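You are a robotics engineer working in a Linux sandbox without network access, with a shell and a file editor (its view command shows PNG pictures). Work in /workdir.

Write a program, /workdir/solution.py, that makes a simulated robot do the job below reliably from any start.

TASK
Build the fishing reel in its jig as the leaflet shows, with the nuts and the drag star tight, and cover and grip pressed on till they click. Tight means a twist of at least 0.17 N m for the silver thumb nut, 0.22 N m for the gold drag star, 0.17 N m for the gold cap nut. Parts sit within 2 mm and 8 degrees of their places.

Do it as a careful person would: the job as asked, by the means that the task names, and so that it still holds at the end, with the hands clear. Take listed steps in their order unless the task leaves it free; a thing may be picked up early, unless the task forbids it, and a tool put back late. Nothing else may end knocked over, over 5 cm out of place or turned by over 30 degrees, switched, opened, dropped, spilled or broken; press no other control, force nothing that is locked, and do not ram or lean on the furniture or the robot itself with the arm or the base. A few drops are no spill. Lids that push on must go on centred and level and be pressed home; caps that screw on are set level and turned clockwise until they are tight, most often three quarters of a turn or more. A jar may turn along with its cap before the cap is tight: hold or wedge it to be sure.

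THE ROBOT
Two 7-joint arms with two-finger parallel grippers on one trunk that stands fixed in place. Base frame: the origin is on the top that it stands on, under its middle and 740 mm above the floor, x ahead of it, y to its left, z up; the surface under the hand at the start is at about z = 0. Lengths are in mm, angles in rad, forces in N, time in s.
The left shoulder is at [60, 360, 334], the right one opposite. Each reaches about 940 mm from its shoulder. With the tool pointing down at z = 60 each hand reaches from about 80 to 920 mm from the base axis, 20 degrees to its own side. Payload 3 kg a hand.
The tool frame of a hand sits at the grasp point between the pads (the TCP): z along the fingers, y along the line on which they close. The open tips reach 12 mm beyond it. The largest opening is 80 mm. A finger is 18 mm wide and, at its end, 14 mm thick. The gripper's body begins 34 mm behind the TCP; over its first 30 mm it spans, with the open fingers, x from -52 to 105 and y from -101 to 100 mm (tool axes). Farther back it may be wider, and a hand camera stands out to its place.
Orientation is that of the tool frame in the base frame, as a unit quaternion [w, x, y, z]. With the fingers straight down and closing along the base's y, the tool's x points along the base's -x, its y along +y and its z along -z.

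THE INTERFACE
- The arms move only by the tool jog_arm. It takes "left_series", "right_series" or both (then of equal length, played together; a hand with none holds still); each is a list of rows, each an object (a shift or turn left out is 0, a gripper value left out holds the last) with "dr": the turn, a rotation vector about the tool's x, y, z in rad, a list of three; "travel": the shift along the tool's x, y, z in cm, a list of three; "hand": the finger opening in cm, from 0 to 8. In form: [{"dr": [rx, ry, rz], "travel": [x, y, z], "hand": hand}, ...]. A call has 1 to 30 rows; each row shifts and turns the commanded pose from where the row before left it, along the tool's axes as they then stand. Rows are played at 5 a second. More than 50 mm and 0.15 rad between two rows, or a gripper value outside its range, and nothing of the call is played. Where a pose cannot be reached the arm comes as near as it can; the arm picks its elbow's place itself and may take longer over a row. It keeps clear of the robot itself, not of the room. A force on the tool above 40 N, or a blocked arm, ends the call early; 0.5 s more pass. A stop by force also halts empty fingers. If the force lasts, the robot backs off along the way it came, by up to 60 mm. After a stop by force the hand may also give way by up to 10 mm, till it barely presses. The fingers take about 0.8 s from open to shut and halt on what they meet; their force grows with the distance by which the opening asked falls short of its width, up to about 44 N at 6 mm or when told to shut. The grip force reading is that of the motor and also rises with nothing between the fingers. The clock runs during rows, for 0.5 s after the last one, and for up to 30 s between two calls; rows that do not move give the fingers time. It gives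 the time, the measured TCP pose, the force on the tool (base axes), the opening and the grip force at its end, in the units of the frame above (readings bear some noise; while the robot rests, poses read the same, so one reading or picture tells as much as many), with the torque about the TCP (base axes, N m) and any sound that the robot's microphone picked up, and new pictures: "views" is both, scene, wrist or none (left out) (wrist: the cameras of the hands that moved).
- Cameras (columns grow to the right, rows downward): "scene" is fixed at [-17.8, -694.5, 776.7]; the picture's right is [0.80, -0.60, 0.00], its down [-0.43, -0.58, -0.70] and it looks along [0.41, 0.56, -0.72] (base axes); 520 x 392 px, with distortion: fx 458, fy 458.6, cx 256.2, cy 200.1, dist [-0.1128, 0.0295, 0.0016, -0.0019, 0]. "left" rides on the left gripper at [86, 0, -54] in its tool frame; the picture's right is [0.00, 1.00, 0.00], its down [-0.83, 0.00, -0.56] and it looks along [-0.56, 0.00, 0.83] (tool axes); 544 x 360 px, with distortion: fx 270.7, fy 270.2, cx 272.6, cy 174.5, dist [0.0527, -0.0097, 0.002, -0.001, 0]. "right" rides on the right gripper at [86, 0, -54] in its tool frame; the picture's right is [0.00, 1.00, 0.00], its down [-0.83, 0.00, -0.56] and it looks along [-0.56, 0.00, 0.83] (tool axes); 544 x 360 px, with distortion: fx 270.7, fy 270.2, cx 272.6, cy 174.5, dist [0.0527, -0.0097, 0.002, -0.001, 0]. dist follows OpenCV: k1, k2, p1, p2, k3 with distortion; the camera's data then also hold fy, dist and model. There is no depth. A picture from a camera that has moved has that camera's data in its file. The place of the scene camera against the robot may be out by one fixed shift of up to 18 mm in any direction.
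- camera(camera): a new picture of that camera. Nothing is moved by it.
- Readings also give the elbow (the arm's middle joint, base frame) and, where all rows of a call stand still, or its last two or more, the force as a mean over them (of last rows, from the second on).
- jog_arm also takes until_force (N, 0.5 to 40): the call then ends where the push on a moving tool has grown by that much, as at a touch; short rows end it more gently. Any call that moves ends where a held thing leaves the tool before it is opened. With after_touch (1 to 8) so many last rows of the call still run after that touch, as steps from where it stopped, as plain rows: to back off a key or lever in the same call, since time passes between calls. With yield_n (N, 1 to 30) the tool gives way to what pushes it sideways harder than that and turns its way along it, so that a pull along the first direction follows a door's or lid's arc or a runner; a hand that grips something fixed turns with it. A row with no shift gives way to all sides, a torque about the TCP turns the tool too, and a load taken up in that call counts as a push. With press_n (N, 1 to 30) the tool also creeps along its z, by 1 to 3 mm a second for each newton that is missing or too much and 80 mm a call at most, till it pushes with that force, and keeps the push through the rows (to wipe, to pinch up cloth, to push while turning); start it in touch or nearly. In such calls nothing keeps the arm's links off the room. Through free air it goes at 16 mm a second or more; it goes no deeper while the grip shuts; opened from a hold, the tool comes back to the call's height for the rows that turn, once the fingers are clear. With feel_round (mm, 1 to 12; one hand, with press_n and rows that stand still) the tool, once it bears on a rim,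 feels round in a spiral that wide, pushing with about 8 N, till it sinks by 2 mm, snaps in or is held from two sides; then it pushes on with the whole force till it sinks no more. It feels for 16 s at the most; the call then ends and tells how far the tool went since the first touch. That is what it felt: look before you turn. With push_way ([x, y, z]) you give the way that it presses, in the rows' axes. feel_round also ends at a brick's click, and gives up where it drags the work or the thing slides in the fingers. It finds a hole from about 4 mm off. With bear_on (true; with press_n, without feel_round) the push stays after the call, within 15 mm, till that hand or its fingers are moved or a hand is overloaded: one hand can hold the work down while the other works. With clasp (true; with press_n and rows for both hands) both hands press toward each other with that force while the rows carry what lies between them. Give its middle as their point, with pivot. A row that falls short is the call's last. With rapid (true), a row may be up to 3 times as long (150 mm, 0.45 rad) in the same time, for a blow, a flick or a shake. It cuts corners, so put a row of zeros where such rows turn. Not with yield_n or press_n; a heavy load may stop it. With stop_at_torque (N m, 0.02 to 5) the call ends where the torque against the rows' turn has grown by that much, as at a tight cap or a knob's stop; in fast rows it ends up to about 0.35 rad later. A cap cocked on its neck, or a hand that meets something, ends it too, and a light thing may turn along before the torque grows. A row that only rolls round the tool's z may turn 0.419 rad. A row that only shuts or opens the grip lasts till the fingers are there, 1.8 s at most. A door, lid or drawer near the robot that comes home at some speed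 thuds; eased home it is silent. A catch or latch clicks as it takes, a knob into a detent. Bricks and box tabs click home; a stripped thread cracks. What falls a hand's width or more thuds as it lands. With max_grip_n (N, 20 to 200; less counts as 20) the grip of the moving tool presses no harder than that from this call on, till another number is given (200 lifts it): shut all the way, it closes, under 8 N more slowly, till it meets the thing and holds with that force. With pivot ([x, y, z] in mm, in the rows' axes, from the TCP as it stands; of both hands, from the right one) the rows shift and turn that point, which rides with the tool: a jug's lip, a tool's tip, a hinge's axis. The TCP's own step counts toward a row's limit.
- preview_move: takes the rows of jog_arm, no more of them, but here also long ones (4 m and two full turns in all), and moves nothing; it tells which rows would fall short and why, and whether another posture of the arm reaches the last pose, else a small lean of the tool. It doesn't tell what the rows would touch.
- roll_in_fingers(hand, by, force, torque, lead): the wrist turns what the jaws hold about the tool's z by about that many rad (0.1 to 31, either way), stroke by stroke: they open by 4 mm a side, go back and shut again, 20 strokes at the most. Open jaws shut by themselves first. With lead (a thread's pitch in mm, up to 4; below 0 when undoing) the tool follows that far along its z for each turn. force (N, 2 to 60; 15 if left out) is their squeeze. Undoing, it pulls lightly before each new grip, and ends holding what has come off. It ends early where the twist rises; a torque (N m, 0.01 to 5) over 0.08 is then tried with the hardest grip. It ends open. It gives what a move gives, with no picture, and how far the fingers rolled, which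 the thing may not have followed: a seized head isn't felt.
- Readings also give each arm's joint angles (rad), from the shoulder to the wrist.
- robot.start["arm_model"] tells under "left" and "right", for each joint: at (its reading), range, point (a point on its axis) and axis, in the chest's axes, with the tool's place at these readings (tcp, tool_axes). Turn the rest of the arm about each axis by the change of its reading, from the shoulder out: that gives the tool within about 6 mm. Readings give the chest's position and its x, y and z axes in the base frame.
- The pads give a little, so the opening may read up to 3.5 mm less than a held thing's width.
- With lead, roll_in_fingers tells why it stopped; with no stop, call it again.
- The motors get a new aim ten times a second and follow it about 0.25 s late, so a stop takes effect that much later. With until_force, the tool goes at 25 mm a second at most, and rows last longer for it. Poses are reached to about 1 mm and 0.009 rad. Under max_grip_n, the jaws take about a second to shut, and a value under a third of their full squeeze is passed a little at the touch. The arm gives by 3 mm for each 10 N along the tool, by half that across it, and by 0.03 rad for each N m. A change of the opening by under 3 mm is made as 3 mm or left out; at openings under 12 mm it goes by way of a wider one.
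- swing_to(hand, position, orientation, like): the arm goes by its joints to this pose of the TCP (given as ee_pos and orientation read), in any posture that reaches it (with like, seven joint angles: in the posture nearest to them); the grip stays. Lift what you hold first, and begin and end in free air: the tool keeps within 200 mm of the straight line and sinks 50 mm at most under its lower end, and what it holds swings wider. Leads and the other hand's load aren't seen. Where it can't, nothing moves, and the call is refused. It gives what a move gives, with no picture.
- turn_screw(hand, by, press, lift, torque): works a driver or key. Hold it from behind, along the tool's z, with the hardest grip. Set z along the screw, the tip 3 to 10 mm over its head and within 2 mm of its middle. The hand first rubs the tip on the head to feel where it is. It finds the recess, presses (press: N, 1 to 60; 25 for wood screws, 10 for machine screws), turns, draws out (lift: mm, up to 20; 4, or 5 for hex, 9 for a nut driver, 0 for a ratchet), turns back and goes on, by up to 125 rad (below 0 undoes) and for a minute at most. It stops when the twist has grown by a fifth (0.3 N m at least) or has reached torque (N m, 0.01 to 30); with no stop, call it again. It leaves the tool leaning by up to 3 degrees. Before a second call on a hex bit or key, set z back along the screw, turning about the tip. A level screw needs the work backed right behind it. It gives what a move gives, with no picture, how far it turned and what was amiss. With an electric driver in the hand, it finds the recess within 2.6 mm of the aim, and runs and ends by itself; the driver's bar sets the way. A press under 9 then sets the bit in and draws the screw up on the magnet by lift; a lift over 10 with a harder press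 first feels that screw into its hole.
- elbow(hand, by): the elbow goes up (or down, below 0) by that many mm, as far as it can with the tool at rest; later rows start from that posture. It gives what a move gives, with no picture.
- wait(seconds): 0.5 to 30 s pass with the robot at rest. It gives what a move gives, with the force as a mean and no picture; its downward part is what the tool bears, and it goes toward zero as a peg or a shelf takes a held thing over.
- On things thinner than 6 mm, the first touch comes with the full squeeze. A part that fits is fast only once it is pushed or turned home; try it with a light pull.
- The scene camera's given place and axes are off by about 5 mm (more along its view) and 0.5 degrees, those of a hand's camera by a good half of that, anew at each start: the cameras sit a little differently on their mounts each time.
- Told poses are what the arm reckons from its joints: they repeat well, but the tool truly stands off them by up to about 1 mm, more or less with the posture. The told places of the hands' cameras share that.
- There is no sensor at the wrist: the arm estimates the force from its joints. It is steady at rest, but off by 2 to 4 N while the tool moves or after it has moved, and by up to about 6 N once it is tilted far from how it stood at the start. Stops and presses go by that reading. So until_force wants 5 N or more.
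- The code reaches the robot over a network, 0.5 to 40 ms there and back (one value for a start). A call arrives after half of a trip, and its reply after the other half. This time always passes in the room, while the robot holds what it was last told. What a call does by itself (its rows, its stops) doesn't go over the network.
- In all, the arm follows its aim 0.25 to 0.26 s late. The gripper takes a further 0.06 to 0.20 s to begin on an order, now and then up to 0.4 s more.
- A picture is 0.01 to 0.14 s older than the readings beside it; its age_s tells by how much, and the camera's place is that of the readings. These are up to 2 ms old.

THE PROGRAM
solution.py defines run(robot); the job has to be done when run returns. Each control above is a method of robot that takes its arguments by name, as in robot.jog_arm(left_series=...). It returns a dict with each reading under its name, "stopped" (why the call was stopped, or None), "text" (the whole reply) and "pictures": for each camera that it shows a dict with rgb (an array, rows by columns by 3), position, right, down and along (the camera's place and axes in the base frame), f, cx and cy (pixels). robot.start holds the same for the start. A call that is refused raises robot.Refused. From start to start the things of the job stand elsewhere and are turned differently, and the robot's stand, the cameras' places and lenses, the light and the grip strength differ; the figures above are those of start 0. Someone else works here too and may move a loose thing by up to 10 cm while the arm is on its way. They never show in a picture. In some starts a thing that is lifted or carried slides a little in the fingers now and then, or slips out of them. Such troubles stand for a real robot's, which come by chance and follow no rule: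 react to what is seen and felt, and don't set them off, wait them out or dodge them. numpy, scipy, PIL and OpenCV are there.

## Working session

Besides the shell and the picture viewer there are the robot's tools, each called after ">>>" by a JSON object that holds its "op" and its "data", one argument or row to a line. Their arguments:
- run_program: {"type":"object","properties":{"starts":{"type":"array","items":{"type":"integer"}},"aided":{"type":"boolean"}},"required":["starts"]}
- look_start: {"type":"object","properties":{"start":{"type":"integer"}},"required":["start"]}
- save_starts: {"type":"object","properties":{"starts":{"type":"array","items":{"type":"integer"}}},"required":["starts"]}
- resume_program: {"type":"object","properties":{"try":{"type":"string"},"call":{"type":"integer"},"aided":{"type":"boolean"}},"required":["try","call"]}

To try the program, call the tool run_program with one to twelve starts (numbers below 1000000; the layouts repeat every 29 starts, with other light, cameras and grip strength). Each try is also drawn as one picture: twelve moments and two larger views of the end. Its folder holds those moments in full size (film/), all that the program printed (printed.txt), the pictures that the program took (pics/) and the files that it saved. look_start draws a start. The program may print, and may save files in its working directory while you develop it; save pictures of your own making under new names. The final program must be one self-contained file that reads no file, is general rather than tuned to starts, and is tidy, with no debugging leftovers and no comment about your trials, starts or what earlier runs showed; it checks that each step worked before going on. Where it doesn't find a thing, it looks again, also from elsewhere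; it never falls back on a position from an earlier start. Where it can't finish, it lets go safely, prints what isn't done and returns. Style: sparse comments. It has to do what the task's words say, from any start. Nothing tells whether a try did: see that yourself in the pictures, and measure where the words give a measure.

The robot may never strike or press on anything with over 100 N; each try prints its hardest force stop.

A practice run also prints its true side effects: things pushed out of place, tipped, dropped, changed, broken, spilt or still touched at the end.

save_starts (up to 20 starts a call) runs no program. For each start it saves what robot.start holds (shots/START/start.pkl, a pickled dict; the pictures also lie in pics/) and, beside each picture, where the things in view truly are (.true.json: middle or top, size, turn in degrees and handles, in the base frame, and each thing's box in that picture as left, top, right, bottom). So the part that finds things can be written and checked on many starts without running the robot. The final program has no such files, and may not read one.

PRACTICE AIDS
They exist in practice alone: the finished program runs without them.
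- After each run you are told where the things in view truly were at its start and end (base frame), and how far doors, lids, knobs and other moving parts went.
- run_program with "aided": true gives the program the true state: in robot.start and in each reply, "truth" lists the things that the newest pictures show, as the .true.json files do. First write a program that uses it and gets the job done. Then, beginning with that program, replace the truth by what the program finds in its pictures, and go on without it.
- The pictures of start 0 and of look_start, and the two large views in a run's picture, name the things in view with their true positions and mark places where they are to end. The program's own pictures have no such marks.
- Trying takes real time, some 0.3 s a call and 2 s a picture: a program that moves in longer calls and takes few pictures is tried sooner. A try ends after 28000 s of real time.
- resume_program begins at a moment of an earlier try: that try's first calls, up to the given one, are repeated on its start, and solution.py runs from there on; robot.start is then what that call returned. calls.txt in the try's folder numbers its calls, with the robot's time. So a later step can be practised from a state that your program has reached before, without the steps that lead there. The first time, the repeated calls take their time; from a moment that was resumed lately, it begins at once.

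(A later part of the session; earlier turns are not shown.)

```bash
cd /workdir/dev; cat grasp.py arm.py
```

```text
class Hand(Arm):
    """An arm, and what it does with its fingers."""

    def close_on(self, kind, width, force=GENTLE):
        self.grip(0, force)
        if not -3.5 < self.gap - width < 2:
            raise Trouble(f"the {kind} is not held as it should be")

    def take(self, part, hold, width):
        """Come down on the part and grip it."""
        tool = part.pose @ hold
        self.move(shifted(tool, Z * 30), shifted(tool, Z * 12), until_force=12)
        self.jog(tool, step=3, until_force=8)
        if self.tool[2, 3] - tool[2, 3] > 2.5:
            raise Trouble(f"something is in the way at the {part.kind}")
        self.close_on(part.kind, width)
        log("  gap", self.gap, width, self.read("finger_force"), (inv(tool) @ self.tool)[:3, 3], self.read("contact_force"))  #D
        self.room.remove(part)
        held = inv(self.tool) @ part.pose
        self.load, self.load_gap, self.load_down = part, self.gap, -tool[2, :3]
        self.load_pose = self.load_seen = shifted(held, Y * (inv(hold)[1, 3] - held[1, 3]))
        view = self.look()
        if part.kind == "head plate":
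            view.screen([])
            turned = turned_to_holes(view.tool @ self.load_pose, [view], SHAFT, np.arange(-15, 15.1, 0.5))
            log("  holes", np.degrees(yaw_of(turned @ inv(view.tool @ self.load_pose))))  #D
            self.load_pose = self.load_seen = inv(view.tool) @ turned
        self.has_slid(view, (X, -X))
        self.load_seen = self.fit_load(view, self.load_seen)

    def fit_load(self, view, guess):
        spread, reaches = (0.5, 0.3, 1, 0.003, 0.04, 0.003), (3, 2, 1.5, 1.5)
        return inv(view.tool) @ refine(self.load.shape, view.tool @ guess, [view], spread, reaches, 0.01, axes=view.tool)

    def has_slid(self, view, ways=None):
        """Whether the picture shows the load to have slid between the pads, as by its weight; if so, follow it."""
        shape, ways = self.load.shape, unit(np.array(ways or (self.load_down, -view.tool[2, :3])) * [1, 0, 1])
        view.screen([])
        guesses = shifted(self.load_seen, np.vstack([np.outer(np.arange(2, 13), way) for way in ways]))
        likeliest = np.argsort(-total(shape, view.tool @ guesses, [view]))[:3]
        fits = [self.fit_load(view, guess) for guess in (self.load_seen, *guesses[likeliest])]
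        marks = np.array([likeness(self.load.kind, view.tool @ fit, [view]) for fit in fits]) - [0, 0.1, 0.1, 0.1]
        seen = fits[marks.argmax()]
        before, now = (apply(view.tool @ place, shape.corners) for place in (self.load_seen, seen))
        shift, pixels = (np.linalg.norm(d, axis=1).mean() for d in (now - before, view.project(now) - view.project(before)))
        log("   held", (now - before).mean(0) @ view.tool[:3, :3], "px", pixels, marks, "true", off_truth(Thing(self.load.kind, view.tool @ self.load_pose), view.tool))  #D
        note(view, "held", [Thing(self.load.kind, view.tool @ seen)])  #D
        if shift < 2 or pixels < 3:
            return False
        log("   SLID")  #D
        self.load_pose, self.load_seen = seen @ inv(self.load_seen) @ self.load_pose, seen
        return True

    def let_go(self, height):
        """Open the fingers a little, and rise to the height."""
        self.load = None
        self.grip(max(self.gap + 7, 13))
        self.jog(shifted(self.aim, Z * max(10, height - self.aim[2, 3])), step=12, until_force=15)

    def withdraw(self):
        for _ in range(5):
            if self.tool_room(self.tool[None])[0] > 12:
                break
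            self.jog(shifted(self.aim, Z * 30), step=10, until_force=15)

    def lowest_hover(self, tool, q, rise):
        """The lowest free place over the tool pose, and the posture for it."""
        tools = shifted(tool, (rise + np.arange(0, 130, 8.0))[:, None] * Z)
        joints, slack = self.chain.solve(tools, q, rounds=20)
        ok = (self.free_room(joints, self.other.home) > 12) & (slack > 0.03)
        best = ok.argmax() if ok.any() else max((slack > 0.03).sum() - 1, 0)
        return tools[best], joints[best]

    def hover_over(self, tool, q, rise):
        hover, q = self.lowest_hover(tool, q, rise)
        self.other.park()
        self.travel(q, hover)

    def lower(self, height):
        """Go straight down; False if the load bears on something before."""
        for _ in range(12):
            reply = self.jog(shifted(self.aim, Z * (height - self.aim[2, 3])), step=2, until_force=8)  #D-reply
            level = self.tool[2, 3]
            log("   lower", level - height, self.read("contact_force"), bool(reply["stopped"]), heard(reply))  #D
            if level < height + 1:
                return True
            self.jog(shifted(self.aim, Z * (level - 2.5 - self.aim[2, 3])), step=1.25)
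            if self.tool[2, 3] > level - 1:
                break
        return False

    def feel(self, centre):
        """Bear lightly on the rim and circle outward until the load sinks."""
        level, angles = self.tool[2, 3], np.sqrt(np.arange(20, 1000, 14.0))
        spiral = centre + np.c_[np.cos(angles), np.sin(angles)] * angles[:, None] * 0.1
        for arc in np.array_split(spiral, len(spiral) // 3):
            self.jog(*pose(np.c_[arc, np.full(len(arc), level - 2.2)], self.aim[:3, :3]))
            if self.tool[2, 3] < level - 1.1:
                log("   felt", self.tool[:2, 3] - centre, self.read("contact_force"))  #D
                self.jog(pose([*self.tool[:2, 3], level - 2.2], self.aim[:3, :3]))
                return True
        log("   felt nothing")  #D
        self.jog(pose([*centre, level - 1], self.aim[:3, :3]), step=1)
        return False

    def press(self, top, gap):
        """Push on the point with upright fingertips until it clicks."""
        tool = pose(top + Z * 12, align(self.aim[:3, 2], -Z) @ self.aim[:3, :3])
        self.grip(gap)
        self.hover_over(tool, self.joints, 30)
        self.move(shifted(tool, Z * 12), until_force=10)
        self.jog(tool, step=3, until_force=7)
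        pushes = 0
        for _ in range(20):
            reply = self.jog(shifted(self.aim, -Z))
            log("   press", self.tool[:3, 3] - tool[:3, 3], self.read("contact_force"), heard(reply), reply["stopped"])  #D
            pushes += self.clicks > 0
            if pushes > 2 or reply["stopped"] or self.read("contact_force")[2] > 33:
                break
        self.jog(shifted(self.aim, Z * 45), step=10)

    def leeway(self, axis, tool, part, gap):
        """The angles, clockwise about the upright axis, between which the open hand is free to turn."""
        angles = deg(np.arange(-216, 217, 8))
        q = self.joints + np.outer(angles, np.eye(7)[6])
        free = (self.chain.slack(q)[:, 6] > 0.3) & (self.link_room(q, self.other.joints) > 2)
        free &= self.room.hand_room(axis @ spin(-angles) @ inv(axis) @ tool, gap, self.room.points([part]))[0] > 3
        spans = ndimage.label(free | (np.abs(angles - STROKE / 2) < STROKE / 2 + 0.01))[0]
        angles = angles[spans == spans[len(angles) // 2]]
        return max(angles[0], angles[-1] - 3 * STROKE), angles[-1]

    def roll(self, axis, tool, start, end, pace, **options):
        """Turn about the axis from one (angle, height) to another; returns where it ended, and whether by a stop."""
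        angles, heights = np.linspace(start, end, int(abs(end[0] - start[0]) / pace) + 2)[1:].T
        arc = shifted(axis @ spin(-angles) @ inv(axis) @ tool, Z * heights[:, None])
        pivot = ((inv(tool) @ axis)[:3, 3] * [1, 1, 0]).tolist()
        stopped = bool(self.jog(*arc, twist=0.45, pivot=pivot, rapid=pace > 0.15, **options)["stopped"])
        return np.array([end[0] + yaw_of(arc[-1] @ inv(self.tool)), end[1]]), stopped

    def wrench(self, axis, tool, start, end):
        """Turn a star in short pushes; it is tight when its arms begin to roll out from between the pads."""
        gap, stages = self.gap, np.linspace(start, end, int((end[0] - start[0]) / 0.145) + 2)
        for last, stage in zip(stages, stages[1:]):
            at = self.roll(axis, tool, last, stage, 0.15)[0]
            log("    push", np.degrees(at[0]), self.gap, self.read("finger_force"), self.read("torque")[2])  #D
            if self.gap < gap - 1.1:
                return at, True
        return at, False

    def screw(self, part, tool, width):
        """Run the part down its thread in quick strokes, then tighten it till the pads slip; `tool` holds it on its seat."""
        (pitch, force), axis, q = THREADS[part.kind], pose(part.pose[:3, 3]), self.joints
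        low, high = self.leeway(axis, tool, part, width + 8)
        lead, at = pitch / TURN, np.array([0, self.tool[2, 3] - tool[2, 3]])
        needed, turned, stops = TURN * (6 if at[1] > 4.5 * pitch else at[1] / pitch - 0.7), 0.0, 0
        log("  screw", np.degrees([low, high]), at[1], q)  #D
        while turned < needed + TURN * (3 if stops < 5 else 0.4):
            easy = max(needed - 0.3 * TURN - turned, 0)
            start = np.array([low + ((turned - low + 0.05) % STROKE - 0.1) * (part.kind in SPINS), lead * max(needed - turned, 0)])
            end = start + max(min(high - start[0], easy if easy > 0.1 else STROKE), 0.3) * np.array([1, -lead - 0.2])
            self.grip(self.gap + 9)
            self.aim = self.tool
            if self.roll(axis, tool, at, start, 0.42)[1]:
                raise Trouble(f"the hand cannot turn round the {part.kind}")
            if np.abs(self.joints - q)[:6].max() > 0.3:
                self.swing(self.aim, q + np.eye(7)[6] * start[0])
            self.close_on(part.kind, width, GENTLE if easy > 0.1 else force)
            if easy > 0.1:
                at, stopped = self.roll(axis, tool, start, end, 0.42)
            elif part.kind in SPINS:
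                at, stopped = self.wrench(axis, tool, start, end)
                if stopped:
                    log("   tight at", (turned + at[0] - start[0]) / TURN, peek(self, part.kind, True))  #D
                    break
            else:
                at, stopped = self.roll(axis, tool, start, end, 0.13, **({"stop_at_torque": 0.28} if stops < 3 else {}))
                stops += stopped or stops >= 3
            turned += max(at[0] - start[0], 0.02)
            log("   stroke", np.degrees(start[0]), np.degrees(at[0] - start[0]), stopped, turned / TURN, self.gap, self.read("finger_force"), self.read("contact_force"), self.read("torque")[2], self.tool[2, 3] - tool[2, 3], peek(self, part.kind, easy <= 0.1 or turned < 5))  #D
CLUTTER, GENTLE = 110.0, 20


class Trouble(Exception):
    """A step did not go as planned."""


class Refusal(Trouble):
    """The robot turned a call down and did not move."""


class Arm:
    def __init__(self, robot, readings, hand, room):
        self.robot, self.readings, self.hand, self.room = robot, readings, hand, room
        self.side = 1 if hand == "left" else -1
        self.chain = Chain(readings["arm_model"][hand], np.array(readings["chest position"]), readings["chest axes"])
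        self.aim = self.tool
        self.mount, self.white = np.eye(4), white_of(readings["pictures"][hand])
        room.trunk.append(Thing("arm base", pose(self.chain.point[0] * [1, 1, 0])))
        self.other = self.load = self.load_pose = self.load_seen = self.load_gap = self.load_down = None
        self.shut, self.clicks, self.shunned = False, 0, []
        rests = [pose([x, y * self.side, z], DOWN) for x, y, z in ((320, 360, 660), (390, 330, 380), (330, 40, 380))]
        self.rests = self.chain.solve(np.array(rests), swivel=0.0)[0]
        self.home = self.rests[0]

    def read(self, name):
        return np.array(self.readings[f"{self.hand}_{name}"])

    @property
    def tool(self):
        return pose(self.read("ee_pos"), Rotation.from_quat(self.read("orientation"), scalar_first=True).as_matrix())

    @property
    def joints(self):
        return self.read("joint angles")

    @property
    def gap(self):
        return float(self.read("finger_gap"))

    @property
    def parked(self):
        return np.abs(self.joints - self.home).max() < 0.15

    def call(self, name, **arguments):
        try:
            reply = getattr(self.robot, name)(**arguments)
        except self.robot.Refused as refusal:
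            raise Refusal(f"{name} was refused: {refusal}") from None
        self.readings.update(reply)
        self.clicks += any(sound in str(reply.get("heard")) for sound in ("snap", "click"))
        return reply

    def look(self):
        picture = self.call("camera", camera=self.hand)["pictures"][self.hand]
        view = View(picture, self.hand, self.tool, self.gap, self.mount, self.white)
        clouds = [apply(self.tool, cloud) for cloud in finger_clouds(self.gap)] + [apply(self.other.tool, BODY_CORNERS)]
        for arm, count in ((self, 13), (self.other, 19)):
            _, balls, radii = link_balls(arm.chain, arm.joints)
            clouds += [ball + radius * OUTLOOKS[::5] for ball, radius in zip(balls[0, 1:count], radii[1:])]
        for cloud in clouds:
            view.cover(view.bare, cloud, 3)
        return view

    def path(self, goals, step, twist):
        poses = [self.aim]
        for goal in goals:
            at = poses[-1]
            shift, rot = goal[:3, 3] - at[:3, 3], rotvec(at[:3, :3].T @ goal[:3, :3])
            n = int(max(1, np.ceil(np.linalg.norm(shift) / step - 0.01), np.ceil(np.linalg.norm(rot) / twist)))
            share = np.arange(1, n + 1)[:, None] / n
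            poses += list(pose(at[:3, 3] + share * shift, at[:3, :3] @ turn(share * rot)))
        return np.array(poses)

    def jog(self, *goals, step=30.0, twist=0.14, rest=0, **options):
        """Straight moves through the goals; the reply tells whether they were stopped."""
        poses = self.path(goals, step, twist)
        frames = poses @ pose(options.get("pivot", (0, 0, 0)))
        rows = [{"dr": rotvec(move[:3, :3]).tolist(), "travel": (move[:3, 3] / 10).tolist()} for move in inv(frames[:-1]) @ frames[1:]]
        rows += [{"travel": [0, 0, 0]}] * rest
        for i in range(0, len(rows), 30):
            reply = self.call("jog_arm", **{f"{self.hand}_series": rows[i:i + 30]}, **options)
            if reply["stopped"]:
                poses = self.path(goals, 0.2, 0.003)
                poses = poses[[np.linalg.norm((poses - self.tool)[:, :3] * [60, 60, 60, 1], axis=(1, 2)).argmin()]]
                break
        self.aim = poses[-1]
        if "measured" in (reply["stopped"] or "") or "press_n" in options or np.linalg.norm((self.aim - self.tool)[:3, 3]) > 15:
            self.aim = self.tool
        self.mind_load()
        return reply

    def move(self, *goals, **options):
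        reply = self.jog(*goals, **options)
        if reply["stopped"] or np.linalg.norm(self.tool[:3, 3] - goals[-1][:3, 3]) > 4:
            raise Trouble(f"the {self.hand} arm did not get through: {reply['stopped'] or 'out of reach'}")

    def grip(self, gap, force=GENTLE):
        self.call("jog_arm", **{f"{self.hand}_series": [{"hand": float(np.clip(gap, 0, 80)) / 10}]}, max_grip_n=force)
        self.shut = gap == 0

    @property
    def lost_load(self):
        return bool(self.load) and self.gap < self.load_gap - 2

    def mind_load(self):
        if self.lost_load:
            raise Trouble(f"the {self.load.kind} slipped out")

    def link_room(self, q, beside):
        """Distance of the arm from the walls, the tall things, itself and the other arm."""
        tools, balls, radii = link_balls(self.chain, q)
        moving, size = balls[:, 6:], radii[6:]
        room = [(np.minimum(self.room.wall_distance(moving), moving[..., 2] - 10) - size).min(1) - 5]
        tall = self.room.points([self.load])
        tall = tall[tall[:, 2] > 40]
        room.append((cKDTree(tall).query(moving, distance_upper_bound=150)[0] - size).min(1))
        own = np.linalg.norm(balls[:, 13:, None] - balls[:, None, :7], axis=3) - radii[13:, None] - radii[:7]
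        room.append(own.min((1, 2)) - 40)
        reach = hand_distance(into_tools(tools, balls[:, :15]), self.gap) - radii[:15]
        room.append(np.minimum(reach[:, :11].min(1), reach[:, 11:].min(1) + 12))
        far_tool, far, far_radii = link_balls(self.other.chain, beside)
        far = np.vstack([far[0], apply(far_tool[0], np.array([[0, -65, -70], [0, 65, -70], [85, 0, -65], [0, 0, -20]]))])
        far_radii = np.r_[far_radii, 58, 58, 32, 55]
        room.append((np.linalg.norm(moving[:, :, None] - far, axis=3) - size[:, None] - far_radii).min((1, 2)) - 28)
        reach = hand_distance(into_tools(tools, far), self.gap) - far_radii
        room.append(np.minimum(reach[:, :3].min(1) - 8, reach[:, 3:].min(1) - 28))
        return np.min(room, 0)

    def postures(self, goals, swivels=(0.0, 0.6, -0.6, 1.2, -1.2)):
        """A posture for each tool pose, and its cost (infinite where there is none)."""
        best, cost = np.zeros((len(goals), 7)), np.full(len(goals), np.inf)
        for swivel in swivels:
            todo = np.flatnonzero(cost > 0.3 + abs(swivel) / 2)
            if not len(todo):
                break
            q, slack = self.chain.solve(goals[todo], swivel=swivel)
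            room = self.link_room(q, self.other.home)
            new = abs(swivel) / 2 + 6 * np.maximum(0, 0.25 - slack) + np.maximum(0, 25 - room) / 12
            new += np.maximum(0, 300 - np.linalg.norm((goals[todo, :3, 3] - self.chain.point[0])[:, :2], axis=1)) / 50
            new += sum(8 * (np.abs(q - bad)[:, :6].max(1) < 0.3) for bad in self.shunned)
            new[(slack < 0.04) | (room < 2)] = np.inf
            better = new < cost[todo]
            best[todo[better]], cost[todo[better]] = q[better], new[better]
        return best, cost

    def tool_room(self, tools):
        """Distance of the hand and its load from the things on the bench."""
        points = self.room.points([self.load])
        room = np.minimum(*self.room.hand_room(tools, self.gap, points))
        if self.load:
            held = from_tools(tools @ self.load_pose, self.load.shape.shell[::3])
            room = np.minimum(room, cKDTree(points).query(held, distance_upper_bound=30)[0].min(1) - 2)
            room = np.minimum(room, np.minimum(held[..., 2] - self.room.floor(held, 3), self.room.wall_distance(held)).min(1))
        return room

    def free_room(self, q, beside):
        return np.minimum(self.tool_room(self.chain.forward(q)[0]), self.link_room(q, beside) + 8)

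    def route(self, goal):
        """Postures between which the arm can swing clear of everything, ending with the goal."""
        nodes = [self.joints, goal, *self.rests]
        for q in nodes[:2]:
            tool = self.chain.forward(q)[0][0]
            out = unit((tool[:3, 3] - self.chain.point[0]) * [1, 1, 0])
            lifted = [shifted(tool, up * Z + far * out) for up, far in product((50, 130, 230), (-50, 0, 60, 140))]
            lifted += [shifted(tool, -back * tool[:3, 2]) for back in (50, 130)]
            found, slack = self.chain.solve(np.array(lifted), q, rounds=25)
            nodes += list(found[slack > 0.03])
        nodes = np.array(nodes)
        room = self.free_room(nodes, self.other.joints)
        keep = (room > 12) | (np.arange(len(nodes)) < 2)
        nodes, need = nodes[keep], np.minimum(room[keep] - 1.5, 15)
        tools = self.chain.forward(nodes)[0]
        lowest = from_tools(tools @ self.load_pose, self.load.shape.corners)[..., 2].min(1) if self.load else np.inf
        depth = np.clip(CLUTTER - np.minimum(tools[:, 2, 3] - 15, lowest), 0, 30)
        across = np.linalg.norm(tools[:, None, :2, 3] - tools[:, :2, 3], axis=2)
        length, checked = np.linalg.norm(nodes[:, None] - nodes, axis=2) + 0.6 + across * (depth[:, None] + depth) / 2500, set()
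        while True:
            total, before = dijkstra(length, indices=0, return_predecessors=True)
            if np.isinf(total[1]):
                raise Trouble(f"the {self.hand} arm has no free way")
            path = [1]
            while path[0]:
                path.insert(0, before[path[0]])
            for a, b in set(zip(path, path[1:])) - checked:
                tools = self.chain.forward(nodes[[a, b]])[0]
                n = int(4 + np.linalg.norm(tools[0, :3, 3] - tools[1, :3, 3]) / 12 + np.abs(nodes[a] - nodes[b]).max() * 10)
                ends = np.minimum(np.arange(n)[:, None] * [1, -1] + [0, n - 1], 8) * 1.5 + need[[a, b]]
                between = self.free_room(np.linspace(nodes[a], nodes[b], n), self.other.joints)
                if (between < np.minimum(ends.min(1) - 1.5, 15)).any():
                    length[a, b] = length[b, a] = 0
                    break
                checked.add((a, b))
            else:
                return nodes[path[1:]]

    def travel(self, q, tool=None):
        """Swing to the posture; one that cannot be got to is shunned from then on."""
        self.shunned.append(q)
        stops = []
        for node in self.route(q):
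            last = stops[-1] if stops else self.joints
            n = int(np.ceil(np.abs(node - last)[:6].max() / 0.9 + 1e-6))
            stops += list(np.linspace(last, node, n + 1)[1:])
        for stop in stops:
            way = self.chain.forward(np.linspace(self.joints, stop, 6)[1:])[0]
            if tool is not None and stop is stops[-1]:
                way[-1] = tool
            try:
                self.swing(way[-1], stop)
            except Refusal:
                self.move(*way)
        self.shunned.pop()

    def swing(self, goal, q):
        reply = self.call("swing_to", hand=self.hand, position=goal[:3, 3].tolist(), like=q.tolist(),
                          orientation=Rotation.from_matrix(goal[:3, :3]).as_quat(scalar_first=True).tolist())
        self.aim = self.tool if reply["stopped"] else goal
        if reply["stopped"]:
            raise Trouble(f"the {self.hand} arm was stopped: {reply['stopped']}")
        self.mind_load()

    def park(self):
        if not self.parked:
            self.travel(self.home)
```

```bash
cd /workdir/dev; cat plan.py bench.py steps.py
```

```text
Plan = namedtuple("Plan", "cost arm width gap pick pick_joints goal place_joints drop hold")
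RISES = np.array([0, 3, 6, 10, 14, 18, 23, 28, 34, 41, 50, 62, 76, 92, 110.0])
HOVER, STROKE = 45.0, deg(72)


@cache
def holds_of(kind, site, lean):
    """The site's frames, and the ways to set the leaning pads on it: cost, tool pose, and the frames that allow it."""
    frames = pose([*site.at, 0]) @ spin(deg(site.azimuths))
    offsets = lattice(np.arange(-9, 10, 3), [0], np.arange(site.low - 10, site.high + 13, 1.5)).reshape(-1, 3)
    tools = pose(offsets, turn(Y * deg(lean)) @ DOWN)
    line = into_tools(tools, np.arange(site.low + 0.25, site.high, 0.5)[:, None] * Z)
    touch = (np.abs(line[..., 0]) < 7.5) & (np.abs(line[..., 2] - 2) < 9.6)
    share = np.minimum(touch.sum(1) / 2 / min(site.high - site.low, 15), 1)
    middle = (line * touch[..., None]).sum(1) / np.maximum(touch.sum(1), 1)[:, None]
    costs = site.cost + 3 * (1 - share) + 0.08 * np.abs(middle[:, 0]) + 0.04 * np.abs(middle[:, 2] - 2)
    holds = []
    for i in sorted(np.flatnonzero(share > 0.4), key=lambda i: costs[i]):
        fits = hand_distance(into_tools(frames @ tools[i], shape_of(kind).shell), site.width + 4).min(1) > 1.4
        holds += [(costs[i], tools[i], fits)] * bool(fits.any())
    return frames, holds


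def downs_of(part):
    """Ways for a part to rest: as usual, else on its side."""
    sides = [down for down in part.shape.rests if abs(down @ usual_down(part.kind)) < 0.5]
    return usual_down(part.kind), *[down if part.kind in SPINS else unit(down * [1, 0, 1]) for down in sides[:1]]


def squeeze_cost(room, over):
    return np.where((room > 0.8) & (over > 0.3), 0.5 * np.maximum(0, 4 - room) ** 1.5 + np.maximum(0, 2 - over), np.inf)


class Planner:
    """Finds an arm and a hold with which a part can be both picked up and set down."""

    def __init__(self, arms, room):
        self.arms, self.room = arms, room

    def reach(self, arm, tools, rise, roll=0.0):
        """Postures for the tool poses from which the arm can rise and roll on, and their costs."""
        flat = tools.reshape(-1, 4, 4)
        q, cost = np.zeros((len(flat), 7)), np.full(len(flat), np.inf)
        stretch = np.linalg.norm(flat[:, :3, 3] - arm.chain.point[0], axis=1)
        ok = (flat[:, 2, 2] < -0.4) & (stretch < 900)
        if ok.any():
            q[ok], cost[ok] = arm.postures(flat[ok])
        cost += np.maximum(0, stretch - 600) / 200
        for goals in (shifted(flat, Z * rise), flat @ spin(roll))[:1 + bool(roll)]:
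            ok = np.isfinite(cost)
            if ok.any():
                there, slack = arm.chain.solve(goals[ok], q[ok], rounds=16)
                fine = (slack > 0.05) & (arm.link_room(there, arm.other.home) > 2)
                cost[ok] += np.where(fine, 4 * np.maximum(0, 0.25 - slack), np.inf)
        return q.reshape(*tools.shape[:-2], 7), cost.reshape(tools.shape[:-2])

    def swept(self, tools, gap, points, rises):
        """The cost of each tool pose at each rise, for a hand that comes straight down to it."""
        room, over = self.room.hand_room(shifted(tools[:, None], rises[:, None] * Z).reshape(-1, 4, 4), gap, points, 6.0)
        room = np.minimum.accumulate(room.reshape(len(tools), -1)[:, ::-1], 1)[:, ::-1]
        return squeeze_cost(room, over.reshape(room.shape))

    def pick_costs(self, tools, width, part, others):
        gaps = np.minimum(width + np.array([14, 7]), 80)
        costs = [self.swept(tools, gap, np.vstack([others, part.points]), np.array([0, 12, 27, HOVER]))[:, 0] for gap in gaps]
        shut = self.swept(tools, width, others, np.zeros(1))[:, 0]
        return np.min(costs, 0) + shut / 2, gaps[np.argmin(costs, 0)]

    def place_costs(self, tools, width, others, drop, roll, limit=np.inf):
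        gap, costs = min(width + 6, 80), np.full((len(tools), len(RISES)), np.inf)
        ok = self.swept(tools, gap, others, RISES[RISES <= drop][-1:])[:, 0] < limit
        if ok.any():
            costs[ok] = self.swept(tools[ok], gap, others, RISES) + np.where(RISES <= drop, 0.06 * RISES, np.inf)
            for angle in np.linspace(0, roll, 4)[1:] if roll else ():
                costs[ok, 0] = np.maximum(costs[ok, 0], self.swept(tools[ok] @ spin(angle), gap, others, RISES[:1])[:, 0])
        return costs.min(1), RISES[costs.argmin(1)]

    def plan(self, part, goals, lean=0, drop=0, rise=HOVER, roll=0.0, limit=np.inf, prices=0.0):
        """The best way to bring the part to one of the goals, or None."""
        uphill = np.arctan2(part.pose[2, 1], part.pose[2, 0]) * (part.kind not in SPINS)
        starts, best = part.pose @ spin(uphill) @ twins(part.kind), None
        others = self.room.points([part])
        ends = [others[cKDTree(places[:, :3, 3]).query(others)[0] < 260] for places in (starts, goals)]
        leans = [0] if roll else (-8, *range(-180, 180, 15))
        for price, site, slant in sorted((site.cost + abs(slant - lean) / 20, site, slant) for site in SITES[part.kind] for slant in leans):
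            frames = pose([*site.at, 0]) @ spin(deg(site.azimuths))
            sides = [places[:, None] @ frames for places in (starts, goals)]
            rough = [side @ pose(Z * site.high, turn(Y * deg(slant)) @ DOWN) for side in sides]
            if price >= limit or not ((rough[0][..., 2, 2] < -0.4).any(0) & (rough[1][..., 2, 2] < -0.4).any(0)).any():
                continue
            joints, picks = map(np.array, zip(*(self.reach(arm, rough[0], HOVER) for arm in self.arms)))
            if np.isinf(picks).all():
                continue
            later, places = map(np.array, zip(*(self.reach(arm, rough[1], rise, roll) for arm in self.arms)))
            places += np.reshape(prices, (-1, 1))
            for cost, hold, fits in holds_of(part.kind, site, slant)[1]:
                cost += price - site.cost
                if roll and hold[0, 3]:
                    continue
                up, down = costs = picks + np.where(fits, 0, np.inf), places.copy()
                gap, fall = np.zeros(up.shape[1:]), np.zeros(down.shape[1:])
                for k in np.argsort([np.isfinite(side).sum() for side in costs]):
                    least = (cost + costs[k] + costs[1 - k].min(1, keepdims=True)).min(0)
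                    use = least < limit
                    costs[k][:, ~use], tools = np.inf, sides[k][use] @ hold
                    if use.any():
                        if k:
                            extra, fall[use] = self.place_costs(tools, site.width, ends[1], drop, roll, limit - least[use])
                        else:
                            extra, gap[use] = self.pick_costs(tools, site.width, part, ends[0])
                        costs[k][:, use] += extra
                totals = cost + up.min(1) + down.min(1)
                a, f = np.unravel_index(totals.argmin(), totals.shape)
                if totals[a, f] < limit:
                    s, g = up[a, :, f].argmin(), down[a, :, f].argmin()
                    best = Plan(totals[a, f], self.arms[a], site.width, gap[s, f], sides[0][s, f] @ hold, joints[a][s, f],
                                goals[g], later[a][g, f], fall[g, f], frames[f] @ hold)
                    limit = best.cost - 0.15
        return best

    def spots(self, part, count=3):
        """Level free places in good reach of both arms."""
        cells = lattice(np.arange(150, 520, 15), self.room.jig.pose[1, 3] + np.arange(-360, 361, 15), [0]).reshape(-1, 3)
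        size = np.linalg.norm(part.shape.high[:2] - part.shape.middle[:2]) + 6
        cells[:, 2] = self.room.floor(cells, size)
        points = self.room.points([part])
        free = cKDTree(points[points[:, 2] < 110, :2]).query(cells[:, :2])[0] - size
        reach = np.array([np.linalg.norm((cells - arm.chain.point[0])[:, :2], axis=1) for arm in self.arms])
        worth = np.minimum(free, 60) - 0.3 * np.maximum(0, 350 - reach.min(0)) - 0.05 * np.maximum(0, reach.max(0) - 550)
        worth[(cells[:, 2] != self.room.floor(cells, -size)) | (cells[:, 2] > 10) | (free < 10)] = -np.inf
        spots = []
        while len(spots) < count and np.isfinite(worth).any():
            spots.append(cells[worth.argmax()])
            worth[np.linalg.norm(cells - spots[-1], axis=1) < 90] = -np.inf
        return np.array(spots)

    def rest_goals(self, part, down):
        """Poses in which to let the part go, and their prices: one that is turned far may fall the last of the way."""
        stance, shape, tips = pose(rot=align(down, -Z)), part.shape, [np.zeros(3)]
        corners = apply(stance, shape.corners - shape.centroid)
        feet = corners[corners[:, 2] < corners[:, 2].min() + 0.3]
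        for way in (X, -X, Y, -Y)[:(2 + 2 * (part.kind in SPINS)) * int(abs(tilt_of(part.pose) - tilt_of(stance)) > 0.7)]:
            tips.append(np.cross(Z, way) * min(0.55 * np.arctan2((feet @ way).max(), -feet[0, 2]), deg(25)))
        alike = np.eye(4)[None] if abs(down[2]) > 0.9 or part.kind in SPINS else twins(part.kind, 2)
        rots = (spin(deg(np.arange(0, 360, 30)))[:, None, None] @ pose(rot=turn(tips))[:, None] @ stance @ alike).reshape(-1, 4, 4)
        lift = rots[:, :3, :3] @ shape.middle * [-1, -1, 0] - from_tools(rots, shape.corners)[..., 2:].min(1) * Z
        goals = shifted(rots, self.spots(part)[:, None] + lift).reshape(-1, 4, 4)
        prices = 1.5 * (np.arange(len(goals) // len(alike)) % len(tips) > 0) + RANDOM.random(len(goals) // len(alike))
        if len(alike) > 1:
            righting = goals @ pose(shape.middle + 6 * X, turn(Y * deg(60)) @ DOWN)
            costs = np.array([self.reach(arm, righting, HOVER)[1] for arm in self.arms]).reshape(2, len(prices), -1)
            prices += np.minimum(costs.min(2), 5).sum(0) + np.minimum(costs.min((0, 2)), 10)
        return goals, np.repeat(prices, len(alike))

    def put_down(self, arm):
        """A free place for what the arm holds, and the posture for it."""
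        part, others = arm.load, self.room.points()
        for down in (*downs_of(part), max(part.shape.rests, key=lambda d: -(arm.tool @ arm.load_pose)[2, :3] @ d)):
            goals, prices = self.rest_goals(part, down)
            tools = goals @ inv(arm.load_pose)
            q, cost = self.reach(arm, tools, HOVER)
            ok = np.isfinite(cost)
            if ok.any():
                cost[ok] += self.place_costs(tools[ok], arm.gap, others, 3, 0)[0] + 0.1 * np.linalg.norm(q[ok] - arm.joints, axis=1)
                best = (cost + prices).argmin()
                if np.isfinite(cost[best]):
                    return goals[best], q[best]
        raise Trouble(f"there is no place to put the {part.kind} down")
class Bench:
    """Keeps track of where things are."""

    def __init__(self, arms, room):
        self.arms, self.room, self.scout = arms, room, Scout(arms, room)
        self.missing = LARGE + SMALL

    def overview(self, shift):
        views = []
        for arm in self.arms:
            for x, y, headings in ((310, 230, [0, 20, -20]), (430, 300, [90, -90, 180])):
                tools = view_poses(np.array([x + shift, arm.side * (y + shift), 0.0]), [480, 430], [10, 0], headings)
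                for tool, q in list(zip(*self.scout.stances(arm, tools, (0.0,))[:2]))[:1]:
                    views += self.scout.look_from(arm, tool, q)
        return views

    def find_fixtures(self, views):
        room, (x, y) = self.room, self.room.jig.pose[:2, 3]
        for view in views:
            view.screen([room.jig, *room.trunk])
        room.boards = [find_fixture(kind, x + np.arange(-90, 220, 15), y + side * np.arange(180, 400, 15), (-10, 0, 10), views)
                       for kind, side in (("left board", 1), ("right board", -1))]
        room.leaflet = find_fixture("leaflet", x + np.arange(100, 330, 15), y + np.arange(-200, 200, 15), (-8, 0, 8), views,
                                    pose(rot=turn(X * np.pi / 2)))
        for view in views:
            view.screen([room.jig, room.leaflet, *room.trunk])
        room.mat = find_mat(views, room.jig.pose[:3, 3])

    def learn(self):
        room, views = self.room, []
        for arm in self.arms:
            arm.jog(shifted(arm.tool, Z * max(0, 400 - arm.tool[2, 3])))
        for arm in sorted(self.arms, key=lambda a: a.side * a.tool[1, 3]):
            arm.park()
        for shift in (0, -50, 50):
            views += self.overview(shift)
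            room.jig = find_fixture("jig", range(150, 480, 12), range(-250, 350, 12), (0, 30, 60), views)
            if quality(room.jig, views)[0] > 0.45:
                break
        else:
            raise Trouble("the jig is not to be seen")
        self.find_fixtures(views)
        for arm in self.arms:
            close = []
            for distance, slope in [(190, 35), (190, 35), (180, 10), (260, 45), (190, 35), (230, 25), (200, 45), (200, 20)]:
                close += self.scout.look_at(room.jig.pose[:3, 3] + 60 * Z, distance, close, slope, [arm], [room.jig])
                if len(close) >= 5 and calibrate(room.jig, close) > 0.3:
                    break
            else:
                raise Trouble("the jig does not look as it should")
        self.find_fixtures(views)
        room.built.append(Thing("tail plate", room.jig.pose))
        self.search()

    def claim(self, views):
        """Look for the missing parts in these pictures."""
        for _ in range(3 if views else 0):
            for kinds in [[kind] for kind in LARGE if kind in self.missing] + [[kind for kind in self.missing if kind in SMALL]]:
                for part in find_parts(kinds, views, self.room) if kinds else ():
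                    self.keep(part, self.room.parts)
                    log("  found", part.kind, part.middle, np.degrees(tilt_of(part.pose)), part.score, off_truth(part))  #D

    def search(self, kind=None):
        """Look all over the bench for a missing part, or for all of them."""
        for offset in (0, 40, 20):
            if kind in self.missing if kind else self.missing:
                log("  survey for", kind, self.missing)  #D
                self.claim(self.scout.survey(offset=offset))
        if kind in self.missing:
            self.room.voids.clear()

    def look_round(self, place):
        views = []
        for _ in range(3):
            views += self.scout.look_at([*place[:2], 10], 300, views, 20)
        self.claim(views)

    def lose(self, part):
        self.room.remove(part)
        self.missing.append(part.kind)

    def keep(self, part, group):
        self.missing.remove(part.kind)
        group.append(part)

    def shown(self, thing, views):
        for view in views:
            view.screen(self.room.things([thing]), thing)
        return quality(thing, views)

    def review(self, views, target):
        """Follow any neighbour of the target that these pictures show to have been moved."""
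        for part in [p for p in self.room.parts if p is not target and np.linalg.norm(p.middle - target.middle) < 130]:
            if self.shown(part, views)[1] > 0.7 and vanished(part, views):
                self.lose(part)
                for found in find_parts([part.kind], views, self.room):
                    log("  review", part.kind, part.middle, found.middle)  #D
                    if 10 < np.linalg.norm(found.middle - part.middle) < 120:
                        self.keep(found, self.room.parts)
                        raise Trouble(f"the {part.kind} was moved")
                self.keep(part, self.room.parts)

    def inspect(self, part):
        """Find the part afresh in close pictures, and return them; none if it is not there."""
        views = []
        for slope in (40, 15, 40)[:2 + (self.room.plain_floor(part, part) is None or tilt_of(part.pose) > 0.1)]:
            views += self.scout.look_at(part.middle, 150 + part.shape.radius, views, slope, without=[part])
        self.lose(part)
        for found in find_parts([part.kind], views, self.room, part.middle) if views else ():
            self.shown(found, views)
            if sharpness(part.shape, settle(found, views, self.room).pose, views) > 0.08:
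                part.pose = found.pose
                self.keep(part, self.room.parts)
                self.review(views, part)
                return views
        for view in views: note(view, "gone", [part])  #D
        log("  gone", part.kind, part.middle, off_truth(part))  #D
        return []

    def stereo(self, arm, tool, q, target, without=()):
        """Two pictures of the target with the hand turned alike: one from aside, then one from the tool pose."""
        shifts = lattice(range(-75, 76, 25), range(-75, 76, 25), [10, 40, 80, 120]).reshape(-1, 3)
        tools = shifted(tool, np.vstack([np.zeros(3), shifts]))
        joints, slack = arm.chain.solve(tools, q, rounds=20)
        ways = unit(from_tools(tools, CAMERA[None])[:, 0] - target)
        rim = target + np.vstack([14 * np.eye(3), -14 * np.eye(3)[:2]])
        screens = [t for t in self.room.things(without) if np.linalg.norm(t.middle - target) < 120 + t.shape.radius]
        worth = np.minimum(np.arccos(np.clip(ways @ ways[0], -1, 1)), 0.55) + 0.3 * ways[:, 2]
        worth += self.scout.sees(arm, joints, tools, rim, screens).mean(1) - np.linalg.norm(tools[:, :3, 3] - target, axis=1) / 600
        worth[(slack < 0.05) | (arm.free_room(joints, arm.other.home) < 18)] = -np.inf
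        views = self.scout.look_from(arm, tools[worth.argmax()], joints[worth.argmax()]) if worth.max() > -np.inf else []
        arm.other.park()
        arm.travel(joints[0], tool)
        return views + [arm.look()]
# A line along which the pads may close on a part, and the directions from which they may do so.
Site = namedtuple("Site", "at width low high azimuths cost", defaults=((0,), 0.0))
AROUND, ACROSS = tuple(range(0, 360, 20)), (0, 180)
SITES = {
    "bush": [Site((0, 0), 22, 6.7, 16)],
    "spool": [Site((0, 0), 6.2, 72, 91), Site((0, 0), 71, 65, 67, cost=3)],
    "pillar": [Site((0, 0), 13, 40, 64)],
    "foot": [Site((0, 0), 57, 40, 64, ACROSS), *(Site(at, 13, 44, 64, AROUND, 4) for at in TUBES)],
    "head plate": [Site(SHAFT, 12, 25, 57, AROUND)],
    "nut": [Site((0, 0), 25, 4, 14)],
    "gear": [Site((0, 0), 34, 0, 10)],
    "pinion": [Site((0, 0), 13.6, 0, 12)],
    "black washer": [Site((0, 0), 30, 0, 2.5)],
    "steel washer": [Site((0, 0), 30, 0, 3)],
    "sleeve": [Site((0, 0), 18, 2, 17)],
    "cover": [Site((0, 0), 43, 5, 25, ACROSS), Site((0, 0), 43, 5, 25, (20, 160, 200, 340), 1)],
    "star": [Site((7, 0), 52, 2, 10.7, ACROSS)],
    "crank": [*(Site((x, 0), 18, 0, 8, ACROSS, abs(x - 14) / 15) for x in (14, 0, 32)), Site(PIN, 5.6, 10, 29, AROUND, 9)],
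    "cap": [Site((0, 0), 24.8, 0, 10.3)],
    "grip": [Site((0, 0), 26.8, 8, 28)],
}
SPINS = {"foot": 1, "head plate": 1, "cover": 1, "crank": 1, "star": 5}
REVERSIBLE = ("pillar", "foot", "gear", "pinion", "black washer", "steel washer")

# The leaflet's steps. Heights of the part's underside over the bench: where it ends, and where it meets its host's rim.
# It comes down from `clear` mm over that rim, with the hand leaning by about `lean`, and may fall the last `drop` mm.
Step = namedtuple("Step", "kind host at seat entry lean drop finish clear", defaults=(0, 0, None, 8))
STEPS = [
    Step("bush", "tail plate", (0, 0), 21, 27.5, -8),
    Step("spool", "tail plate", (0, 0), 24.3, 37, 15),
    Step("foot", "tail plate", (polar(44, 30)[0], 0), 27.6, 97.5, 60, 50),
    *(Step("pillar", "tail plate", at, 27.6, 111, 15, 25) for at in LONG_RODS),
    Step("head plate", "tail plate", (0, 0), 91.7, 111, 15, clear=12),
    *(Step("nut", "frame", at, 101.7, 111, finish="screw") for at in LONG_RODS),
    Step("pinion", "frame", (0, 0), 101.7, 116, 30, 3),
    Step("gear", "frame", SHAFT, 101.7, 150, 30, 20),
    Step("black washer", "frame", SHAFT, 111.7, 150, 30, 15),
    Step("steel washer", "frame", SHAFT, 114.2, 150, 30, 15),
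    Step("black washer", "frame", SHAFT, 117, 150, 30, 15),
    Step("sleeve", "frame", SHAFT, 119.5, 150, 30, 10),
    Step("cover", "frame", SHAFT, 101.7, 116, 15, finish="click"),
    Step("star", "frame", SHAFT, 137, 150, finish="screw"),
    Step("crank", "frame", SHAFT, 150.7, 157.7, 15, clear=15),
    Step("cap", "frame", SHAFT, 158.7, 167.4, finish="screw"),
    Step("grip", "crank", PIN, 158.7, 180.2, finish="click"),
]

# Pitch, and the squeeze at which the pads slip on the part at nearly twice the twist that it needs.
THREADS = {"nut": (1.0, 44), "star": (1.25, 32), "cap": (1.0, 44)}


def usual_down(kind):
    return X if kind == "foot" else -Z


@cache
def twins(kind, spins=None):
    """The turns of a part's own frame that leave it looking the same."""
    turns = spin(np.linspace(0, TURN, spins or SPINS.get(kind, 36), endpoint=False))
    flip = pose(Z * shape_of(kind).high[2], turn(X * np.pi))
    return np.vstack([turns, flip @ turns]) if kind in REVERSIBLE else turns
```

```bash
cd /workdir; cat dev/devlib.py | cut -c1-260; ls runs/028_start38; grep -n "== STEP" runs/028_start38/log.txt
```

```text
import pickle, time, traceback, glob, os, sys
np.set_printoptions(suppress=True, precision=2, legacy='1.25', linewidth=200)
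NAMES={'brass spool bush':'bush','green braid spool':'spool','reel foot':'foot','frame pillar':'pillar','reel head plate':'head plate','steel pinion':'pinion','brass main gear':'gear','black drag washer':'black washer','steel drag washer':'steel washer','flang
DEV=dict(n=0,step=0,shots=[],t0=time.time(),calls=0,time=0)
def _fmt(a):
    if isinstance(a,(float,np.floating)): return f'{a:.2f}'
    if isinstance(a,(list,tuple)): return '('+' '.join(map(_fmt,a))+')'
    if isinstance(a,np.ndarray): return _fmt(a.tolist())
    return str(a)
def log(*a): open('log.txt','a').write(f"[{DEV['calls']}] "+' '.join(map(_fmt,a))+'\n')
def truth(kind,jig): return [(t['centre']-jig[:3,3],t['size']) for t in DEV['last'].get('truth') or [] if NAMES.get(t['name'])==kind and np.linalg.norm((t['centre']-jig[:3,3])[:2])<70]
def heard(reply): return {k:v for k,v in reply.items() if not k.startswith(('left','right','chest','stopped','time_s','text','pictures','truth'))} or ''
def yaws(kind,arm): return [(t['centre'],t['yaw'],t['tilt']) for t in DEV.get('truth') or [] if NAMES.get(t['name'])==kind and np.linalg.norm((t['centre']-arm.tool[:3,3]))<60]
_call=Arm.call
def _c(self,name,**kw):
    try: r=_call(self,name,**kw)
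    except Trouble as e:
        open('trace.txt','a').write(f"  refused {self.hand} {name} {_fmt(kw.get('position',''))} like {_fmt(kw.get('like',''))} from {_fmt(self.joints)} {e}\n"); raise
    DEV['calls']+=1; DEV['last']=r; DEV['truth']=r.get('truth') or DEV.get('truth')
    if name!='camera':
        o={k:(len(v) if k.endswith('series') else _fmt(v)) for k,v in kw.items() if k not in('hand','orientation')}
        open('trace.txt','a').write(f"{DEV['calls']} {r.get('time_s')} {self.hand} {name} {o} -> {_fmt(self.tool[:3,3])} q {_fmt(self.joints)} F {_fmt(self.read('contact_force'))} gap {self.gap} {heard(r)} {(r['stopped'] or '')[:110]}\n")
    if r.get('stopped') and ('limit' in r['stopped'] or 'block' in r['stopped']): log('!! FORCE',DEV['calls'],self.hand,name,r['stopped'][:120])
    return r
Arm.call=_c
_look=Arm.look
def _rec(self):
    v=_look(self); p=dict(DEV['last']['pictures'][self.hand]); v.raw=p['rgb']; v.n=DEV['n']; DEV['n']+=1
    DEV['shots'].append(dict(p,n=v.n,hand=self.hand,tool=v.tool,gap=v.gap,mount=self.mount.copy(),white=self.white,bare=np.packbits(v.bare),truth=DEV['last'].get('truth'),notes=[],load=self.load and (self.load.kind,self.load_pose))); v.rec=DEV['shots'][-1]
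    return v
Arm.look=_rec
def note(view,tag,things): view.rec['notes'].append((tag,[(t.kind,t.pose.copy()) for t in things]))
def flush():
    if DEV['shots']: pickle.dump(DEV['shots'],open(f"shots_{DEV['step']:02d}_{DEV['shots'][0]['n']:03d}.pkl",'wb')); DEV['shots']=[]
def off_truth(thing,tool=None):
    k={'frame':'head plate'}.get(thing.kind,thing.kind); T=[t for t in DEV.get('truth') or [] if NAMES.get(t['name'])==k]
    if not T: return '-'
    t=min(T,key=lambda t:np.linalg.norm(t['centre']-thing.middle)); d=t['centre']-thing.middle
    return '<'+' '.join(f'{x:.1f}' for x in (d if tool is None else d@tool[:3,:3]))+f" y{t['yaw']} t{t['tilt']}>"
def peek(arm,kind,do):
    if not do or not DEV.get('truth'): return ''
    arm.call('camera',camera=arm.hand); return yaws(kind,arm)
def checkpoint(bench):
    import resource
    bench.arms[0].call('wait',seconds=0.5)
    rd=bench.arms[0].readings; room=bench.room; T=lambda ts:[(t.kind,t.pose) for t in ts]
    st=dict(step=DEV['step'],calls=DEV['calls'],n=DEV['n'],rd={k:v for k,v in rd.items() if k!='pictures'},jig=room.jig.pose,leaflet=room.leaflet.pose,boards=T(room.boards),parts=T(room.parts),built=T(room.built),mat=room.mat,missing=bench.missing,
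            arms=[(a.mount,a.white,a.aim) for a in bench.arms],tag='step')
    pickle.dump(st,open(f"state_{DEV['calls']:04d}.pkl",'wb')); log('== STEP',DEV['step'],STEPS[min(DEV['step'],18)].kind,'t',rd['time_s'],'real',time.time()-DEV['t0'],'cpu',time.process_time(),'MB',resource.getrusage(0).ru_maxrss//1000)
def bench_of(robot,st,start={}):
    class R:
        Refused=getattr(robot,'Refused',Exception)
        def __getattr__(s,k): return getattr(robot,k)
    R.start=dict({**st['rd'],**start},pictures={h:dict(rgb=np.full((360,544,3),99,np.uint8)) for h in('left','right')})
    bench=make_bench(R()); room=bench.room; U=lambda ts:[Thing(k,p) for k,p,*_ in ts]
    room.jig,room.leaflet,room.boards,room.parts,room.built,room.mat=Thing('jig',st['jig']),Thing('leaflet',st['leaflet']),U(st['boards']),U(st['parts']),U(st['built']),st['mat']; bench.missing=st['missing']
    if not any(t.kind=='tail plate' for t in room.built): room.built=[Thing('tail plate',st['jig'])]+[Thing('frame',t.pose) if t.kind=='head plate' else t for t in room.built]
    for a,(m,w,aim,*_) in zip(bench.arms,st['arms']): a.mount,a.white,a.aim=m,w,aim
    return bench
def restore(robot):
    here=os.path.basename(os.getcwd()); pat='*start'+here.split('start')[1] if 'start' in here else '*'
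    S=[pickle.load(open(f,'rb')) for f in sorted(glob.glob(f'/workdir/runs/{pat}/state_*.pkl'),key=os.path.getmtime)[::-1][:1500]]
    st=min(S,key=lambda s:abs(s['rd']['time_s']-robot.start['time_s'])/50+sum(np.abs(np.array(s['rd'][k])-robot.start[k]).sum() for k in ('left_joint angles','right_joint angles') if k in robot.start))
    DEV.update(step=st['step'],calls=st['calls'],n=st['n']); log('resumed',st['step'],st['calls'],st['rd']['time_s'],robot.start.get('time_s'),os.getcwd())
    return bench_of(robot,st,{k:v for k,v in robot.start.items() if k!='pictures'})
calls.txt
film.png
log.txt
printed.txt
shots_00_000.pkl
shots_00_036.pkl
shots_01_046.pkl
shots_02_057.pkl
shots_03_078.pkl
shots_04_088.pkl
shots_05_098.pkl
shots_06_109.pkl
shots_07_119.pkl
shots_08_129.pkl
shots_09_139.pkl
shots_10_149.pkl
shots_11_159.pkl
shots_12_169.pkl
shots_13_179.pkl
shots_14_189.pkl
shots_15_199.pkl
shots_16_209.pkl
shots_17_235.pkl
shots_18_246.pkl
solution.py
state_0088.pkl
state_0131.pkl
state_0168.pkl
state_0264.pkl
state_0299.pkl
state_0335.pkl
state_0372.pkl
state_0540.pkl
state_0804.pkl
state_0839.pkl
state_0877.pkl
state_0913.pkl
state_0949.pkl
state_0987.pkl
state_1022.pkl
state_1076.pkl
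state_1193.pkl
state_1282.pkl
state_1458.pkl
state_1538.pkl
trace.txt
22:[88] == STEP 0 bush t 157.60 real 307.97 cpu 70.73 MB 446
35:[131] == STEP 1 spool t 230.40 real 415.45 cpu 88.71 MB 446
48:[168] == STEP 2 foot t 290.20 real 490.42 cpu 96.41 MB 446
72:[264] == STEP 3 pillar t 472.20 real 737.49 cpu 137.26 MB 446
85:[299] == STEP 4 pillar t 532.30 real 829.06 cpu 143.03 MB 446
98:[335] == STEP 5 head plate t 591.20 real 921.08 cpu 147.59 MB 446
112:[372] == STEP 6 nut t 641.90 real 990.37 cpu 152.56 MB 446
156:[540] == STEP 7 nut t 847.00 real 1587.23 cpu 156.16 MB 446
218:[804] == STEP 8 pinion t 1208.40 real 2734.21 cpu 160.75 MB 446
231:[839] == STEP 9 gear t 1258.80 real 2797.12 cpu 169.34 MB 446
245:[877] == STEP 10 black washer t 1324.50 real 2874.48 cpu 188.73 MB 446
258:[913] == STEP 11 steel washer t 1373.30 real 2944.98 cpu 194.27 MB 446
271:[949] == STEP 12 black washer t 1421.00 real 3003.62 cpu 199.55 MB 446
285:[987] == STEP 13 sleeve t 1471.10 real 3082.50 cpu 204.60 MB 446
298:[1022] == STEP 14 cover t 1520.60 real 3147.21 cpu 210.11 MB 446
321:[1076] == STEP 15 star t 1597.30 real 3312.76 cpu 223.67 MB 446
368:[1193] == STEP 16 crank t 1756.20 real 3864.83 cpu 227.61 MB 446
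392:[1282] == STEP 17 cap t 1983.70 real 4159.24 cpu 357.84 MB 446
430:[1458] == STEP 18 grip t 2273.30 real 5291.20 cpu 363.11 MB 446
458:[1538] == STEP 19 grip t 2384.80 real 5473.67 cpu 376.02 MB 446
```

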